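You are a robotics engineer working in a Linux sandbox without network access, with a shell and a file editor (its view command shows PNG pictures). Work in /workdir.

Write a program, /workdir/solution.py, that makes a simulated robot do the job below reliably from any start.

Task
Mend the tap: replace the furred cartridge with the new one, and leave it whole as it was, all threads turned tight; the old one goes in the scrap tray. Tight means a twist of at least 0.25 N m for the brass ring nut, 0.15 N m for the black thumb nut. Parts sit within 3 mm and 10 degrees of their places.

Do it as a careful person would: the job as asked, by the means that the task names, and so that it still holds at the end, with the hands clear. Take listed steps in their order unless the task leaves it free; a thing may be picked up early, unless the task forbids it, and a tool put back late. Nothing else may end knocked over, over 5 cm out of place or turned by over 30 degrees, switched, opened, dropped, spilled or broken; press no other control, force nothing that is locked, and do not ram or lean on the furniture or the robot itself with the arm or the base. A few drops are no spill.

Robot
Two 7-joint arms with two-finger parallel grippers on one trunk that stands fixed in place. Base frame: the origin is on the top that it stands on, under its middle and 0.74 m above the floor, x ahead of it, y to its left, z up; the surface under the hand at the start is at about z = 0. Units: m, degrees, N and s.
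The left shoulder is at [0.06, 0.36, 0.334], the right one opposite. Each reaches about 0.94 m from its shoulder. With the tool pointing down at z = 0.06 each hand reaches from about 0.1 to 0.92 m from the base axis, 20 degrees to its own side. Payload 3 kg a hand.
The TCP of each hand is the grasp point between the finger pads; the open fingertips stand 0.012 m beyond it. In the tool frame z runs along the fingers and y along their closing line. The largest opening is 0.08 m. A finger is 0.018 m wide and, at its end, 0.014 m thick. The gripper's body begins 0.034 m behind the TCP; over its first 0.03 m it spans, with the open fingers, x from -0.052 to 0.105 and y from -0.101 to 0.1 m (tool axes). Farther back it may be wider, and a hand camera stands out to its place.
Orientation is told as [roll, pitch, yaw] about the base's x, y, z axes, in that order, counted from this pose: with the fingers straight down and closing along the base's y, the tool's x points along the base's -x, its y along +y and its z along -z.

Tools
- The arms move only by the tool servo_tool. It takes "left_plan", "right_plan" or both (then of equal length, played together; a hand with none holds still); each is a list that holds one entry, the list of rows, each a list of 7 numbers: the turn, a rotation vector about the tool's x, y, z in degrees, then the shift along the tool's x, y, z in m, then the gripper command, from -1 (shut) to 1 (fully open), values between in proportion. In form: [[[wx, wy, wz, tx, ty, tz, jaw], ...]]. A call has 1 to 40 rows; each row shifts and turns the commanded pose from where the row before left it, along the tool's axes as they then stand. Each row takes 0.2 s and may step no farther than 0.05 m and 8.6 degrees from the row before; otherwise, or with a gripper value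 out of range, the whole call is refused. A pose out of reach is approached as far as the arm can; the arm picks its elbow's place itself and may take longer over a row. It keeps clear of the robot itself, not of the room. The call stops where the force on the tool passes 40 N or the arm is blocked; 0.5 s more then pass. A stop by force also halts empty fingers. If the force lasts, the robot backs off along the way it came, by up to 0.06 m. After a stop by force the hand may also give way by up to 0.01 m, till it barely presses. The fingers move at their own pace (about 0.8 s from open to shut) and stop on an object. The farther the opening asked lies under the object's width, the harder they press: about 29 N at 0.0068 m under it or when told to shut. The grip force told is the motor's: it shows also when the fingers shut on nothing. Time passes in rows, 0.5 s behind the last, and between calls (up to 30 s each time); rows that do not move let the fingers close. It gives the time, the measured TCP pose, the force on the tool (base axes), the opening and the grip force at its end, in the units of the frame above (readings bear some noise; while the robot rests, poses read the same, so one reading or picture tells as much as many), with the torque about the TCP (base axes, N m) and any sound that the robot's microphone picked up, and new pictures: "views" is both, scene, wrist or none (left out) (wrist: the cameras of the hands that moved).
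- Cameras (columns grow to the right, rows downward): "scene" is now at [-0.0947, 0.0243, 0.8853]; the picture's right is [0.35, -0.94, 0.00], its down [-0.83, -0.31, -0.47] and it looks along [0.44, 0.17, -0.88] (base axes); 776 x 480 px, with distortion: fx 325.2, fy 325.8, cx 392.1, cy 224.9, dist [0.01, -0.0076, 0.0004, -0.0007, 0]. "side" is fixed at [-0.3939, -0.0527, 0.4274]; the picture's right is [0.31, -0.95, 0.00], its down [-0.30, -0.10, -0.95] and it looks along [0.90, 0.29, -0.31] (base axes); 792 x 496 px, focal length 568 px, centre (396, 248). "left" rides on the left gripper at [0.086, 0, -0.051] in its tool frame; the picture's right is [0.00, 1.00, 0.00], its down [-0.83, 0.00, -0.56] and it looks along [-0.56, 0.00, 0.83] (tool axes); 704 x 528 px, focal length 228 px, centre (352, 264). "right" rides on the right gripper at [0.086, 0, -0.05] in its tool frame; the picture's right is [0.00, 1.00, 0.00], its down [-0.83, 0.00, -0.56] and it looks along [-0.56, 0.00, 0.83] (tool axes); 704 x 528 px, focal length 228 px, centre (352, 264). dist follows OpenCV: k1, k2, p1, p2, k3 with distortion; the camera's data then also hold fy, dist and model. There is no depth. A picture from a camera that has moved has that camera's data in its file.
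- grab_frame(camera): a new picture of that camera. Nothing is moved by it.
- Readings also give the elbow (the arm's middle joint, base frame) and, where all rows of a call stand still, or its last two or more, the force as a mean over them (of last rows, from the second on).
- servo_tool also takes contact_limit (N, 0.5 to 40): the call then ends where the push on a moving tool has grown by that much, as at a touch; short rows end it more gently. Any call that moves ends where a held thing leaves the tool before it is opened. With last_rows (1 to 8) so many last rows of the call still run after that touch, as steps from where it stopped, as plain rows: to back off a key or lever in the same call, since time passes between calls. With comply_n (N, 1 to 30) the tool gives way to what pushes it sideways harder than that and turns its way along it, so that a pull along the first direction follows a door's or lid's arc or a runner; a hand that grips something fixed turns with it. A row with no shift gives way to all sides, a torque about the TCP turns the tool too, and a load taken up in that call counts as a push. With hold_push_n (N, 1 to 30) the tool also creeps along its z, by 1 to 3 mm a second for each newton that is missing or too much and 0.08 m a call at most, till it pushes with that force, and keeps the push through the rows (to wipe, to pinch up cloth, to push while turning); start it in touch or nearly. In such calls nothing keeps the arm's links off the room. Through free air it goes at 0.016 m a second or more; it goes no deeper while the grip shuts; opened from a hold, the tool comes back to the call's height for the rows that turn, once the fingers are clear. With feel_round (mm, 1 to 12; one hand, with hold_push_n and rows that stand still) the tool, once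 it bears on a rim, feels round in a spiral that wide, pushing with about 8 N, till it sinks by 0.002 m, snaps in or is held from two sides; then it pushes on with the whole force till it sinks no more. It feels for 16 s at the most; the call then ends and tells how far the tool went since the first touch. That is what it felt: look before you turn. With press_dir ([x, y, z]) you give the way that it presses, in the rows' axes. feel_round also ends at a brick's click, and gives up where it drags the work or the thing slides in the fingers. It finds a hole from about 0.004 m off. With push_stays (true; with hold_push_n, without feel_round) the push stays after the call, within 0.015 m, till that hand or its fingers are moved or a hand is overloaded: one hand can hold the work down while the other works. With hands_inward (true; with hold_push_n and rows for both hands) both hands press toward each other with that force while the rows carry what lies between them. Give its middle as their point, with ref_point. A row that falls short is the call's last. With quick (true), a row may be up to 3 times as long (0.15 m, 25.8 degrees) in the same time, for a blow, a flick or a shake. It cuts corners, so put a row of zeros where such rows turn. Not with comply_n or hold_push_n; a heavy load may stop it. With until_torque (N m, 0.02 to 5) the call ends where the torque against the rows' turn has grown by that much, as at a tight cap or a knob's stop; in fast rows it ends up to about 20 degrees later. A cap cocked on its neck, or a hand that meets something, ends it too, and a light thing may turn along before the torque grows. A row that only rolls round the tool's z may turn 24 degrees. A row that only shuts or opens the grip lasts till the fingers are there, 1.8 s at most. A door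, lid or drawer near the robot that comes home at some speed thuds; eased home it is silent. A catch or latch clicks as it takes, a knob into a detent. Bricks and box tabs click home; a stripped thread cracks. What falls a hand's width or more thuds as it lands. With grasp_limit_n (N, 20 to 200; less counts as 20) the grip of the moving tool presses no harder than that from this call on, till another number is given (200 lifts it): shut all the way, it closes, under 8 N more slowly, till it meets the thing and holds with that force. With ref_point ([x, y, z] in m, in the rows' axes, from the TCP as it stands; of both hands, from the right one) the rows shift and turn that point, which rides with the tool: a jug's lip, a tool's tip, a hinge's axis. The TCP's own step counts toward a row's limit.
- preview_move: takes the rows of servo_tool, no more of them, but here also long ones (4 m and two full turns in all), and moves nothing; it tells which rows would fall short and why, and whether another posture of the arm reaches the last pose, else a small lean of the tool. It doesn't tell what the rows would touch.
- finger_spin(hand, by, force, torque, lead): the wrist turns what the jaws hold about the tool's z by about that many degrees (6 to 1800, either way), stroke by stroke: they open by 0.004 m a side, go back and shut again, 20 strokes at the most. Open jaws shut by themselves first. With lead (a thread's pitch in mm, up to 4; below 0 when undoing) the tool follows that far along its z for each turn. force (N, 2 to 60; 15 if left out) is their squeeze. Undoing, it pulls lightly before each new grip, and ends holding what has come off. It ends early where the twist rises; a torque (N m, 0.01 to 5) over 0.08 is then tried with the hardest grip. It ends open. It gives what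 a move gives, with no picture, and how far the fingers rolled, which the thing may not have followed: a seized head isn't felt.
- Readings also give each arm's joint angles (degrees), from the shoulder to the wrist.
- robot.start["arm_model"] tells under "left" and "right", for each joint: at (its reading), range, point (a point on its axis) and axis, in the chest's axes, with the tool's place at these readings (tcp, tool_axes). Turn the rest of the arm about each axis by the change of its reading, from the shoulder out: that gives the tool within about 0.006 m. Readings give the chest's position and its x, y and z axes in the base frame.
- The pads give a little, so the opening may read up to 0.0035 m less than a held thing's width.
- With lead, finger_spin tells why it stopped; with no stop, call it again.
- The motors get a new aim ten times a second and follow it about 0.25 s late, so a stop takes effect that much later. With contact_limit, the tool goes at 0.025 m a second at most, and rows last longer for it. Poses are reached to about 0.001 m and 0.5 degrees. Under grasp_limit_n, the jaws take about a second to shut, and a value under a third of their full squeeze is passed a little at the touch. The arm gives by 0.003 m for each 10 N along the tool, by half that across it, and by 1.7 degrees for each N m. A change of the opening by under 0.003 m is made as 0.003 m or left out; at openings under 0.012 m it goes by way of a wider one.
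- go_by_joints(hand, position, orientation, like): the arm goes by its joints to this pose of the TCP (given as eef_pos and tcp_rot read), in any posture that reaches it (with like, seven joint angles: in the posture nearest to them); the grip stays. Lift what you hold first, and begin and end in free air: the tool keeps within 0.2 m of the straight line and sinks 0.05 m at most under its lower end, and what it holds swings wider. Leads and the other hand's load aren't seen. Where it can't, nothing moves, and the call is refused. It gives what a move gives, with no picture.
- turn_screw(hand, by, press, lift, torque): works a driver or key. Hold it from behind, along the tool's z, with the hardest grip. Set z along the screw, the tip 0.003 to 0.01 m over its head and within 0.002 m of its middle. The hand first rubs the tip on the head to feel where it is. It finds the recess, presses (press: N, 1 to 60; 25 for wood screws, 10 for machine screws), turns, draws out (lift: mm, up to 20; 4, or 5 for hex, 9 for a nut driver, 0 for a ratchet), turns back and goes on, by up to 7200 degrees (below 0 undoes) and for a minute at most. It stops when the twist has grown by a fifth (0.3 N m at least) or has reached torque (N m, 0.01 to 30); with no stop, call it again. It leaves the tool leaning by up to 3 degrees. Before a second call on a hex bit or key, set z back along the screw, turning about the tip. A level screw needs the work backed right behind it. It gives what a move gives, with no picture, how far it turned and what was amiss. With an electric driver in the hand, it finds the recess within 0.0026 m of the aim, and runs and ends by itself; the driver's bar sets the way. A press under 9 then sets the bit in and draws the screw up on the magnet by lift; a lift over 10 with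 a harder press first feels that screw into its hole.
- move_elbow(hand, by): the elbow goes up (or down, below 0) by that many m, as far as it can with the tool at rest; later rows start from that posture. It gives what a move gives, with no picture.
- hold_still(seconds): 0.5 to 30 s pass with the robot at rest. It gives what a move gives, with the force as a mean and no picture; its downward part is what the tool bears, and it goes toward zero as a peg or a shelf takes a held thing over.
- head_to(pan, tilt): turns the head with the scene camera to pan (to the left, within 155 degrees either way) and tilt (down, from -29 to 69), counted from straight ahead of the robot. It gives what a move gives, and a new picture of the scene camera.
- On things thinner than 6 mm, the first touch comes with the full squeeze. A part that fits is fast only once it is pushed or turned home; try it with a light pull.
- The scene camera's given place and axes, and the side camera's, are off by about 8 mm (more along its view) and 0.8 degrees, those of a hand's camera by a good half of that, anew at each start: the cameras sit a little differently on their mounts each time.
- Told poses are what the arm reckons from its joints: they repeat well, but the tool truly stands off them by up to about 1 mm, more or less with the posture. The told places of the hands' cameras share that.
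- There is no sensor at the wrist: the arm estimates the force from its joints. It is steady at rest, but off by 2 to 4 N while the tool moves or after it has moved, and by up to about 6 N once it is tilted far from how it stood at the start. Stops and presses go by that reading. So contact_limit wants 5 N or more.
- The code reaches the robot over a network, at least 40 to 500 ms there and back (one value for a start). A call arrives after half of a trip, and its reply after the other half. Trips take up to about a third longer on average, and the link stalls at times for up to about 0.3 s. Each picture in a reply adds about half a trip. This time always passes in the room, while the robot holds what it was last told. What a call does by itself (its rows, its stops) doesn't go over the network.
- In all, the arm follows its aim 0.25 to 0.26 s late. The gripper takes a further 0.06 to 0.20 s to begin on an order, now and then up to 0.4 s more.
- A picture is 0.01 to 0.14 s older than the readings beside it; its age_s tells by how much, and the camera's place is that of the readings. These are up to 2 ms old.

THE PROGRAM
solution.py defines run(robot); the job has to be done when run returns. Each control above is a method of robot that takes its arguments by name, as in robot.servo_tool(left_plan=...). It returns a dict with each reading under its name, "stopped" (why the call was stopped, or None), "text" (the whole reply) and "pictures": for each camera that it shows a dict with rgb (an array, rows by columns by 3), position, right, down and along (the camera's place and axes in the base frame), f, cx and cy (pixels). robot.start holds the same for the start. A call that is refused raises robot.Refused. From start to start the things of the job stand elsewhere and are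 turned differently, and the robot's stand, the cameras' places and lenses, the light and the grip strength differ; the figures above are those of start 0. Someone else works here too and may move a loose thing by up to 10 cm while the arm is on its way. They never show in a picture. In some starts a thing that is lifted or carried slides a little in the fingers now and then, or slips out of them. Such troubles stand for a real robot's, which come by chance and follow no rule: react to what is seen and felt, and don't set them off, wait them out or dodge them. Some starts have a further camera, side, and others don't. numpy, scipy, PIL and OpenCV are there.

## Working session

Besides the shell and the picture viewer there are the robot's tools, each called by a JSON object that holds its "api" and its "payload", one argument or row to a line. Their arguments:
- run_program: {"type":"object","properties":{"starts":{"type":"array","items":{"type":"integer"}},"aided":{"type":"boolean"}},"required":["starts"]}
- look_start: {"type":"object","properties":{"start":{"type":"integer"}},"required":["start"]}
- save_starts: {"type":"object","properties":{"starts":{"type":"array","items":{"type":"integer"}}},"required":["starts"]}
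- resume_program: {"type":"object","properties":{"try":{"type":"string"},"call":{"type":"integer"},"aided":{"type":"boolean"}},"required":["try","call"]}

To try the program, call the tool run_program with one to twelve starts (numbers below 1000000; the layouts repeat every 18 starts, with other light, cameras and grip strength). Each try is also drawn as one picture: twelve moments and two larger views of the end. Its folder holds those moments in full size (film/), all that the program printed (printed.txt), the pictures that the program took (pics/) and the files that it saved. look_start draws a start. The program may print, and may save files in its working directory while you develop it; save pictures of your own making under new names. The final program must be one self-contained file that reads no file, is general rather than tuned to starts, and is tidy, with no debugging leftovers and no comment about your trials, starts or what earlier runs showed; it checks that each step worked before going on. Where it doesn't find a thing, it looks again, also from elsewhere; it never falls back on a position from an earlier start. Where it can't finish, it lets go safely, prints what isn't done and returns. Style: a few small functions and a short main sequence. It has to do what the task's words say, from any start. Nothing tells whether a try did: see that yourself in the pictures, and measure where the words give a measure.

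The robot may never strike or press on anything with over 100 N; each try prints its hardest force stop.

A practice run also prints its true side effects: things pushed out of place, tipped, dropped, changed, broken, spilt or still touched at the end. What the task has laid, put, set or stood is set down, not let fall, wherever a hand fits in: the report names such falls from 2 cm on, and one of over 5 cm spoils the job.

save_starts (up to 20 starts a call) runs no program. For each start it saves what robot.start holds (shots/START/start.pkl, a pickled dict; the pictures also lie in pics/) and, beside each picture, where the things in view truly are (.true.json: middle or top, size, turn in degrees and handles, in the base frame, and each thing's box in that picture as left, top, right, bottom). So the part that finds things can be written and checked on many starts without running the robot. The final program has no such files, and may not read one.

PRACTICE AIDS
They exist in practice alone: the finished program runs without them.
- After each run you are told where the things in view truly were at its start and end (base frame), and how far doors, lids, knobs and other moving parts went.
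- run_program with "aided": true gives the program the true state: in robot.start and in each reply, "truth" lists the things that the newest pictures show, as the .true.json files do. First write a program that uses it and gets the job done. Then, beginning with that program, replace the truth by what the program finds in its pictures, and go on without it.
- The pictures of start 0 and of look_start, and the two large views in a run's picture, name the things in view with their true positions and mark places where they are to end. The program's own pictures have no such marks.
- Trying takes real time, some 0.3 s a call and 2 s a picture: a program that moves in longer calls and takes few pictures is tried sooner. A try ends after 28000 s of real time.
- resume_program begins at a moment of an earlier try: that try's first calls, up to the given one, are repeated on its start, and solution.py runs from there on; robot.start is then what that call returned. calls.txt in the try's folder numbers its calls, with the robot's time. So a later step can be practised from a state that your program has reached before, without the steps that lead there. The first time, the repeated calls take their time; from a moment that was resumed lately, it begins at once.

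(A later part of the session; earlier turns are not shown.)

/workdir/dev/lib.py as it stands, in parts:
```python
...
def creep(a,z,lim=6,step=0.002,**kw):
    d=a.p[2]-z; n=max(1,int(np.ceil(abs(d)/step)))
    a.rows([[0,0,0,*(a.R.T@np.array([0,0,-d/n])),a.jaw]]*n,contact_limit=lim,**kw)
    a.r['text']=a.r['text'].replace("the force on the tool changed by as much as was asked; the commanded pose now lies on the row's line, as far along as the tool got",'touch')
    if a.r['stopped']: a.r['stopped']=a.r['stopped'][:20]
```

{"api": "resume_program", "payload": {
  "try": "029_start139",
  "call": 284,
  "aided": true
}}

```text
start 139: the program ran to its end; ended at 1455 s after 529 calls; force stops 30, the hardest at 61 N; side effects: mixer nut is still touched; picture: runs/035_start139/film.png
truly, at the start (base frame, m): cartridge middle [0.084, -0.163, 0.04], turned 69.0 degrees; mixer lever middle [0.34, -0.212, 0.139], turned -45.0 degrees; chrome cover middle [0.318, -0.191, 0.112], turned -45.0 degrees; black thumb nut middle [0.318, -0.191, 0.158], turned -45.0 degrees; mixer scrap top [0.495, -0.382, 0.004], turned -45.0 degrees; leaflet middle [0.566, -0.01, 0.133], turned -61.0 degrees; scrap tray middle [0.495, -0.382, 0.015], turned -45.0 degrees
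truly, at the end (base frame, m): cartridge middle [0.317, -0.192, 0.118], turned -46.0 degrees; mixer lever middle [0.388, -0.535, 0.011], turned -109.0 degrees; brass ring nut middle [0.318, -0.191, 0.115], turned 78.0 degrees; chrome cover middle [0.269, -0.055, 0.014], turned -18.0 degrees; black thumb nut middle [0.188, -0.014, 0.009], turned 111.0 degrees; furred cartridge middle [0.496, -0.381, 0.044], turned -72.0 degrees; scrap tray middle [0.495, -0.382, 0.015], turned -45.0 degrees; leaflet middle [0.566, -0.01, 0.133], turned -61.0 degrees
start [ 318.  -191.4  135.4] 48.6 [ 0.1 -0.9  0.5]
```

```bash
cd /workdir && sed 's/changed by as much as was/t/; s/  */ /g' runs/035_start139/rows.txt > /tmp/r.txt; wc -l /tmp/r.txt; grep -c ENG /tmp/r.txt; grep -c rim /tmp/r.txt; grep -v "\] ENG *$\|rim t" /tmp/r.txt | cut -c1-110 | head -24
```

```text
100 /tmp/r.txt
65
6
0 [ 0.3 -0. -3.5] ENG ([0.318, -0.191, 0.115], [0.106, 0.123], 76.0, 0)
1 [ 0.1 0. -4.1] ENG ([0.318, -0.191, 0.115], [0.106, 0.123], 76.0, 0)
2 [ 0.5 0.2 -4.8] ENG ([0.318, -0.191, 0.115], [0.106, 0.123], 77.0, 0)
3 [ 0.1 -0.1 -5.2] ENG ([0.318, -0.191, 0.115], [0.106, 0.123], 76.0, 0)
4 [ 0.3 -0.1 -4.9] ENG ([0.318, -0.191, 0.115], [0.106, 0.123], 76.0, 0)
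5 [ 0.4 -0.4 -4.5] ENG ([0.318, -0.191, 0.115], [0.106, 0.123], 76.0, 0)
6 [ 0.1 -0.5 -5.2] ENG ([0.318, -0.191, 0.115], [0.106, 0.123], 77.0, 0)
7 [ 0.4 -0.7 -4.9] ENG ([0.318, -0.191, 0.115], [0.106, 0.123], 77.0, 0)
70 [ 0.6 0.4 -4.7] ENG passed its limit at 41 N ( 
71 the right hand was stopped (stopped in row 1 (right hand): the force on the tool passed its limit at 48 N (
72 the right hand was stopped (stopped in row 1 (right hand): the force on the tool passed its limit at 56 N (
73 the right hand was stopped (stopped in row 1 (right hand): the force on the tool passed its limit at 48 N (
74 the right hand was stopped (stopped in row 1 (right hand): the force on the tool passed its limit at 50 N (
75 the right hand was stopped (stopped in row 1 (right hand): the force on the tool passed its limit at 60 N (
76 the right hand was stopped (stopped in row 1 (right hand): the force on the tool passed its limit at 42 N (
77 the right hand was stopped (stopped in row 1 (right hand): the force on the tool passed its limit at 46 N (
78 the right hand was stopped (stopped in row 1 (right hand): the force on the tool passed its limit at 47 N (
79 the right hand was stopped (stopped in row 1 (right hand): the force on the tool passed its limit at 46 N (
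80 the right hand was stopped (stopped in row 1 (right hand): the force on the tool passed its limit at 47 N (
81 the right hand was stopped (stopped in row 1 (right hand): the force on the tool passed its limit at 48 N (
82 the right hand was stopped (stopped in row 1 (right hand): the force on the tool passed its limit at 49 N (
83 the right hand was stopped (stopped in row 1 (right hand): the force on the tool passed its limit at 44 N (
84 the right hand was stopped (stopped in row 1 (right hand): the force on the tool passed its limit at 48 N (
85 the right hand was stopped (stopped in row 1 (right hand): the force on the tool passed its limit at 61 N (
```

```bash
cd /workdir && ls && wc -l src/*.py && cat src/f_job.py
```

```text
build.sh
dev
old
pics
runs
shots
solution.py
src
start0
  132 src/a_geometry.py
  229 src/b_things.py
  221 src/c_sight.py
  268 src/d_arm.py
  199 src/e_find.py
  410 src/f_job.py
 1459 total


# ---------------------------------------------------------------- handling

LEANS = np.array([pose(pitch=pitch) @ DOWN for pitch in TILTS])
PALM = 0.1245   # the lowest the TCP can be on the tap's axis with the palm clear of the stem


def unrest(part, where):
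    """How badly a part is set down in a pose: best so that it ends upright, else square on its side or its head."""
    steady = 0.85 * np.degrees(np.arctan2(part.high[1], part.high[2] / 2))
    return tilt(where) if tilt(where) < steady else 90 + abs((tilt(where) + 45) % 90 - 45) + tilt(where) / 20


def landings(part, grasp):
    """The tool poses that set a part down on the base frame's origin, the most upright first."""
    load, tips, body = [(LEANS[:, 2, :3] @ points.T).min(1) for points in (apply(grasp, part.corners), FINGERTIPS, BODY_CORNERS)]
    low = np.minimum(load, tips - 0.001)
    tools = LEANS.copy()
    tools[:, :3, 3] = np.c_[-(LEANS[:, :2, :3] @ part.middle(grasp)), -low]
    return sorted(tools[body - low > 0.006], key=lambda tool: unrest(part, tool @ grasp))


class Handler(Lookout):
    """Takes parts up however they lie, and sets them down upright."""

    def square_grip(self, part, where):
        """The worker's best pose to take a part for mounting, if it stood there, or None."""
        scene, arm, gap = self.scene, self.worker, opening(part.width)
        around_tap = self.obstacles(arm, part, scene.tap, *scene.stack())
        points = around_tap if scene.on_tap(where) else self.obstacles(arm, part)
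        grips = part.square_grips() if tilt(where) < 1 else []
        costs = [arm.cost(where @ grip, points, gap, 0.004) for grip in grips]
        if not part.pitch:
            costs = [cost + arm.cost(scene.seat(part) @ grip, around_tap, gap, 0.004) + 0.3 * bool(k and part.sides)
                     for k, (cost, grip) in enumerate(zip(costs, grips))]
        return where @ grips[np.argmin(costs)] if min(costs, default=np.inf) < np.inf else None

    def spots(self, arm, part, upright):
        """Free places for an arm in the worker's easy reach. Best are those with room, near the tap, away from its spout."""
        scene, places = self.scene, self.scene.table
        reach, own_reach = [norm(places[:, :2] - hand.shoulder[:2], axis=1) for hand in (self.worker, arm)]
        free, roomy = [KDTree(scene.obstacles(*without)[:, :2]).query(places[:, :2])[0] for without in ([part], scene.parts)]
        offsets = apply(inv(scene.tap.pose), places)
        merit = (6 * np.minimum(roomy, scene.from_edge(places)).clip(max=0.13) - norm(offsets, axis=1)
                 + 20 * free.clip(max=0.05 + part.high.max() if upright else 0.12)
                 - 0.3 * (offsets[:, 0] / norm(offsets, axis=1).clip(0.01)).clip(0))
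        usable = (places[:, 0] > 0.18) & (np.minimum(reach, own_reach) > 0.36) & (reach < 0.72) & (own_reach < 0.78)
        for other in scene.parts:
            if other is not part and other.pose is not None and tilt(other.pose) > 1 and other is not scene.old:
                usable &= norm(places - other.pose[:3, 3], axis=1) > 0.18
        for spot in scene.cluttered:
            usable &= norm(places - spot, axis=1) > 0.12
        best = places[usable][np.argsort(-merit[usable])]
        return best[np.sort(np.unique((best / 0.05).round(), axis=0, return_index=True)[1])][:15]

    def placing(self, arm, part, grasp, places=None):
        """The tool pose that sets a part down best, on one of the places or else on a free spot, or None."""
        points, free = self.obstacles(arm, part), places is None
        for tool in landings(part, grasp)[::2]:
            upright = tilt(tool @ grasp) < 1
            for place in self.spots(arm, part, upright) if free else places:
                goals = [pose(place, yaw) @ tool for yaw in YAWS]
                # What is left lying is taken up best from the side.
                outward = (place - self.worker.shoulder) * (1, 1, 0)
                costs = [arm.cost(goal, points, opening(part.width), 0.005) + 2 * abs(outward @ (goal @ grasp)[:3, 2])
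                         for goal in goals]
                for k in np.argsort(costs)[:3]:
                    if costs[k] < 2.5 and not (free and upright and self.square_grip(part, goals[k] @ grasp) is None):
                        if not arm.load or arm.route(hover(goals[k]), points):
                            return goals[k]
        return None

    def needs_two_hands(self, part):
        """One hand can't right a part on its head, or the lever on its side."""
        return tilt(part.pose) > (60 if part is self.scene.lever else 150)

    def any_grip(self, part):
        """The arm, tool pose and width that take a part so that it can be set down best, or None."""
        points, options = {arm: self.obstacles(arm, part) for arm in self.arms}, []
        for goal, width in part.grips():
            room = self.worker.hand_clearance(goal, points[self.worker], opening(width))
            grasp = inv(goal) @ part.pose
            if room > 0.001 and (tools := landings(part, grasp)):
                if self.needs_two_hands(part):
                    drawback = 6 * (not part.counter_grips(grasp, width))
                else:
                    drawback = unrest(part, tools[0] @ grasp) / 15 + 2 * (width != part.width)
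                drawback += lean(goal) / 30 - 300 * min(room, 0.007)
                options += [(drawback + 2 * (arm is not self.worker), arm, goal, width) for arm in self.arms]
        costed = ((drawback + arm.cost(goal, points[arm], opening(width), 0.001), arm, goal, width)
                  for drawback, arm, goal, width in sorted(options, key=lambda option: option[0]))
        for _, arm, goal, width in sorted(islice((option for option in costed if option[0] < np.inf), 12), key=lambda option: option[0]):
            if self.placing(arm, part, inv(goal) @ part.pose) is not None:
                return arm, goal, width
        return None

    def take(self, part):
        """Pick a part up: squarely and with the worker if that can be done."""
        goal, before = self.square_grip(part, part.pose), part.pose
        grip = self.any_grip(part) if goal is None else (self.worker, goal, part.width)
        if grip is None:
            self.make_room(part)
            raise Retry(f"there was no room to take the {part.name}")
        arm, goal, width = grip
        self.use(arm)
        arm.jaws(opening(width))
        self.go(hover(goal))
        if not self.check_on(part):
            raise Retry(f"the {part.name} is not where it was")
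        grasp = inv(goal) @ before
        goal, on_tap = part.pose @ inv(grasp), self.scene.on_tap(part.pose)
        goal = raised(goal, max(0, PALM - goal[2, 3]) * on_tap)
        self.use(arm)
        self.go(hover(goal))
        arm.close_on(goal, width)
        if on_tap and part.pitch and part.pose[2, 3] < part.seat + part.bears + 0.004:
            self.unscrew(part)
        arm.hold(part, grasp)
        if arm.rise():
            raise Retry(f"the {part.name} does not come up")

    def spin(self, part, by, torque, anew=True):
        """Turn a nut with the fingers, and tell why that stopped. To begin anew, the open hand is set back on the axis."""
        arm, axis, way, foot = self.arm, self.scene.tap.pose[:2, 3], np.sign(by).item(), part.pose[2, 3]
        if anew or norm(arm.pose[:2, 3] - axis) > 0.002:
            arm.jaws(part.width + 0.012)
            arm.wind_back(way)
            height = max(foot + part.hold, PALM + part.pitch * max(by, 0) / 360)
            arm.settle(pose((*axis, height), heading(arm.pose[:3, 1]) - 90) @ DOWN)
        stopped = arm.call("finger_spin", hand=arm.hand, by=by, lead=1000 * part.pitch * way, force=20, torque=torque)
        arm.jaw = min(arm.gap / 0.04 - 1, 1.0)
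        part.pose = raised(part.pose, np.clip(-way * part.pitch, part.seat - foot, part.seat + part.bears - foot))
        if "hold nothing" in stopped:
            raise Retry(f"the fingers lost the {part.name}")
        return stopped

    def unscrew(self, part):
        if not any("come off" in self.spin(part, -360, 1.0, anew=turn > 0) for turn in range(9)):
            raise Retry(f"the {part.name} does not come off")

    def tighten(self, part):
        """Turn a nut till it stands its twist without giving way, and then pull it harder once more."""
        for turn in range(9):
            if "torque asked" in self.spin(part, 360, part.torque, anew=turn > 0) and self.arm.reply["fingers rolled"] < 30:
                return self.spin(part, 90, 1.8 * part.torque)
        raise Retry(f"the {part.name} does not get tight")

    def bring(self, places=None):
        """Carry the load to over one of the places, or else over a spot that is still bare; tell the pose to set it down."""
        arm, scene = self.arm, self.scene
        while (goal := self.placing(arm, arm.load, arm.grasp, places)) is not None:
            self.go(hover(goal))
            spot = arm.load.middle(goal @ arm.grasp) * (1, 1, 0)
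            if places or len(scene.cluttered) > 2 or self.is_bare(spot, arm.load.size / 2 + 0.02):
                return goal
            scene.cluttered.append(spot)
        raise GiveUp(f"there is no place for the {arm.load.name}")

    def put(self, places=None):
        part = self.arm.load
        self.arm.creep(self.bring(places) @ twist(0.003 * Z))
        self.arm.let_go()
        if tilt(part.pose) < 3 and part is not self.scene.new:
            self.check_on(part)
        else:
            self.find(part, part.middle(part.pose))

    def meeting(self):
        """Where to hold the load out, and how the other hand then takes it from its top; or None."""
        giver, taker, points = self.arm, self.other(self.arm), self.scene.obstacles()
        part, gap = giver.load, opening(giver.load.width)
        grips = part.counter_grips(giver.grasp, giver.gap)
        for z, x, y, spin in product(np.arange(0.15, 0.45, 0.05), (0.4, 0.3, 0.5), (0, 0.15, -0.15), range(0, 360, 45)):
            where = pose((x, y, z), roll=90 * np.sign(giver.shoulder[1])) @ pose(yaw=spin)
            offer = where @ inv(giver.grasp)
            if grips and giver.cost(offer, points, giver.gap, 0.04) < 1.5:
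                hand = giver.points(giver.solve(offer))
                for goal in (where @ grip for grip in grips):
                    if (max(taker.cost(goal, points, gap, 0.04), taker.cost(goal, hand, gap, 0.002)) < 1.5
                            and taker.route(hover(goal), np.r_[points, hand]) and giver.route(offer, self.in_the_way())):
                        return offer, inv(goal) @ where
        return None

    def hand_over(self, offer, grasp):
        giver, taker, part = self.arm, self.other(self.arm), self.arm.load
        self.go(offer)
        self.arm, goal = taker, giver.pose @ giver.grasp @ inv(grasp)
        self.go(hover(goal))
        taker.close_on(goal, part.width)
        taker.hold(part, grasp)
        giver.load = None
        giver.withdraw()
        self.use(taker)

    def ways_out(self, part):
        """The shifts that slide a part clear: first those that bring it within reach, then those to more room."""
        scene, body, grips = self.scene, apply(part.pose, part.points), list(part.grips())[::3]
        points = {arm: self.obstacles(arm, part) for arm in self.arms}
        others = KDTree(scene.obstacles(part))

        def drawback(way):
            within_reach = any(arm.cost(twist(way) @ goal, points[arm], opening(width), 0.005) < np.inf
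                               for goal, width in grips for arm in self.arms)
            return not within_reach, -others.query(body.mean(0) + way + 0.06 * Z)[0]

        ways = [length * pose(yaw=yaw)[:3, 0] for yaw in YAWS for length in (0.025, 0.05, 0.08, 0.12)]
        return sorted((way for way in ways if scene.from_edge(body + way).min() > 0.03 and others.query(
            np.concatenate([body + way * share + 0.005 * Z for share in (0.2, 0.4, 0.6, 0.8, 1)]))[0].min() > 0.004), key=drawback)

    def touches(self, part):
        """The poses in which shut fingers bear on a part's top, the most upright first."""
        body = apply(part.pose, part.points)
        top = body[body[:, 2] > body[:, 2].max() - 0.002]
        for lean_to, yaw, aside in product(LEANS, YAWS, (0, 0.7, -0.7)):
            tool = pose(yaw=yaw) @ lean_to
            tips, ahead = apply(tool, FINGERTIPS), pose(yaw=yaw)[:3, 0]
            point = top.mean(0) + aside * ahead * np.ptp(top @ ahead) / 2
            yield twist(point - tips[tips[:, 2].argmin()]) @ tool

    def drag(self, part):
        """Press on a part with shut fingers and draw it away; tell whether there was room for that."""
        points, ways = {arm: self.obstacles(arm, part) for arm in self.arms}, self.ways_out(part)
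        starts = ((arm, tool) for tool in self.touches(part) for arm in (self.worker, self.other(self.worker))
                  if arm.cost(tool, points[arm], 0, 0.002) < 2)
        for way, (arm, start) in product(ways, islice(starts, 30)):
            if all(arm.cost(twist(way * share) @ start, points[arm], 0, 0.002) < np.inf for share in (0.5, 1)):
                self.use(arm)
                arm.jaws(0)
                self.go(hover(start))
                arm.mishaps.append(arm.aim)
                arm.creep(start)
                path = [twist(way * share) @ arm.pose for share in np.linspace(-0.4, 1, 35).clip(0)]
                arm.follow(path, hold_push_n=6, press_dir=(-start[2, :3]).tolist())
                arm.move(hover(raised(arm.pose, 0.005)))
                arm.jaws(0.08)
                self.find(part, part.middle(part.pose) + way)
                return True
        return False

    def make_room(self, part):
        """Take away a part that stands near a part, or else draw that one out of its tight place."""
        scene = self.scene
        loose = [other for other in scene.parts if other is not part and not scene.on_tap(other.pose) and not scene.in_tray(other)]
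        for other in sorted(loose, key=lambda other: apart(other.pose, part.pose)):
            if apart(other.pose, part.pose) < 0.14 and self.any_grip(other):
                self.take(other)
                return self.put()
        if apply(part.pose, part.corners)[:, 2].max() > 0.075 or not self.drag(part):
            part.pose = None

    def relay(self, part):
        """Bring a part a step nearer to standing upright on a free spot."""
        two_hands = self.needs_two_hands(part)
        for arm in self.arms if two_hands else []:
            if not arm.calibrated:
                self.use(arm)
            arm.jaws(opening(part.width))
        self.take(part)
        if two_hands and (meeting := self.meeting()):
            self.hand_over(*meeting)
        self.put()

    def after_slip(self, arm):
        """Keep hold of a slipped part only if it is still in the fingers and would fall far."""
        part, arm.load = arm.load, None
        arm.follow([arm.pose] * 10)
        where = arm.pose @ arm.grasp
        if arm.gap > 0.004 and bottom(where, part.corners) > (0.16 if self.scene.on_tap(where) else 0.03):
            arm.hold(part, arm.grasp)

    def recover(self):
        """After a mishap: free the hands, set down what is still held, and find what is lost."""
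        if self.scene.table is None:
            return
        near = (max(self.arms, key=lambda arm: (bool(arm.load), arm is self.arm))).pose[:3, 3]
        for arm in self.arms:
            if arm.slipped:
                self.after_slip(arm)
            if not arm.load and not arm.parked:
                arm.withdraw()
        for arm in self.arms:
            if part := arm.load:
                arm.rise()
                self.use(arm)
                self.put()
                self.inspect(part, part.pose[:3, 3])
        self.find_missing(near)


# --------------------------------------------------------------------- job

class Fitter(Handler):
    """The steps of the job. Each goes by how things stand, so it can be begun again after a mishap."""

    def make_ready(self, part, may_stay_on_tap):
        """See that a part stands where the worker can take it squarely."""
        for _ in range(6):
            if self.square_grip(part, part.pose) is not None and (may_stay_on_tap or not self.scene.on_tap(part.pose)):
                return
            self.relay(part)
        raise GiveUp(f"the {part.name} can't be stood upright")

    def take_off(self, part):
        self.make_ready(part, may_stay_on_tap=False)

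    def scrap(self, part):
        tray = self.scene.tray
        if self.scene.in_tray(part) and not self.any_grip(part):
            return
        self.make_ready(part, may_stay_on_tap=True)
        self.take(part)
        self.bring([apply(tray.pose, 0.004 * Z)])
        self.check_on(tray)
        self.put([apply(tray.pose, 0.004 * Z)])
        self.check_on(tray)
        if not self.scene.in_tray(part):
            raise Retry(f"the {part.name} is not in the tray")

    def insert(self, goal):
        """Lower the load on to the tap; where it is held up, feel for the way in."""
        arm, bearing, at = self.arm, goal[2, 3] + self.arm.load.bears, goal
        arm.snapped = False
        arm.settle(hover(goal), 0.0015)
        for _ in range(4):
            arm.creep(twist((*(at - goal)[:2, 3], bearing - 0.003 - goal[2, 3])) @ goal)
            if arm.pose[2, 3] < bearing + 0.002:
                return
            arm.follow([arm.pose] * 4, hold_push_n=8, feel_round=3)
            at = arm.pose
        if arm.pose[2, 3] > bearing + 0.005:
            raise Retry(f"the {arm.load.name} does not go on")

    def snap_in(self, cover):
        """Press on the cover's top with the fingertips, which can push harder than a grip on its sides."""
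        arm = self.arm
        over = raised(arm.pose, cover.seat + cover.high[2] + 0.018 - arm.pose[2, 3])
        arm.jaws(opening(cover.width))
        arm.settle(over, 0.0015)
        arm.jaws(0.03)
        arm.press(30)
        arm.move(over)
        arm.jaws(cover.width)
        if not arm.snapped:
            raise Retry(f"the {cover.name} did not snap in")

    def fit_on(self, part):
        scene, arm, seat = self.scene, self.worker, self.scene.seat(part)
        self.make_ready(part, may_stay_on_tap=True)
        self.take(part)
        points = self.obstacles(arm, scene.tap, *scene.stack())
        seats = [seat @ pose(yaw=yaw) for yaw in (YAWS if part.pitch else [0])]
        seated = min(seats, key=lambda seated: arm.cost(seated @ inv(arm.grasp), points, arm.gap, 0.004))
        self.go(hover(seated @ inv(arm.grasp)))
        self.check_grasp()
        self.insert(seated @ inv(arm.grasp))
        part.pose, arm.load = raised(seat, part.bears), None
        if part.pitch:
            self.tighten(part)
        elif part is scene.cover:
            self.snap_in(part)
        else:
            arm.press(part.push)
        part.pose = seat
        arm.withdraw()
        self.check_on(part)
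        if apart(part.pose, seat) > 0.004 or part.pose[2, 3] > part.seat + 0.002 or turned(part.pose, seat) > 8:
            raise Retry(f"the {part.name} is not on its seat")

    def attempt(self, step, *arguments):
        for attempt in range(12):
            try:
                if attempt:
                    self.recover()
                return step(*arguments)
            except (Retry, self.robot.Refused) as trouble:
                print(f"Trying again: {trouble}.")
                if self.arm:
                    self.arm.mishaps.append(self.arm.aim)
        raise GiveUp("too much went wrong")

    def stand_clear(self):
        """Lower what is still held till it touches, let go, and lift the hands away."""
        for arm in self.arms:
            with suppress(Retry, self.robot.Refused):
                if arm.load:
                    arm.creep(raised(arm.pose, -bottom(arm.pose @ arm.grasp, arm.load.corners)))
            with suppress(Retry, self.robot.Refused):
                arm.load = None
                if not arm.parked:
                    arm.withdraw()
                    arm.move(raised(arm.pose, max(0, HIGH - arm.pose[2, 3])))


def run(robot):
    fitter = Fitter(robot)
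    scene = fitter.scene
    outer = [scene.knob, scene.lever, scene.cover, scene.ring]
    steps = ([(fitter.take_off, part) for part in outer] + [(fitter.scrap, scene.old)]
             + [(fitter.fit_on, part) for part in [scene.new] + outer[::-1]])
    try:
        fitter.attempt(fitter.survey)
        while steps:
            fitter.attempt(*steps[0])
            steps.pop(0)
        print("The tap is mended.")
    except GiveUp as reason:
        left = ", ".join(f"{step.__name__.replace('_', ' ')} the {part.name}" for step, part in steps)
        print(f"Stopped: {reason}. Not done: {left}.")
    fitter.stand_clear()
```

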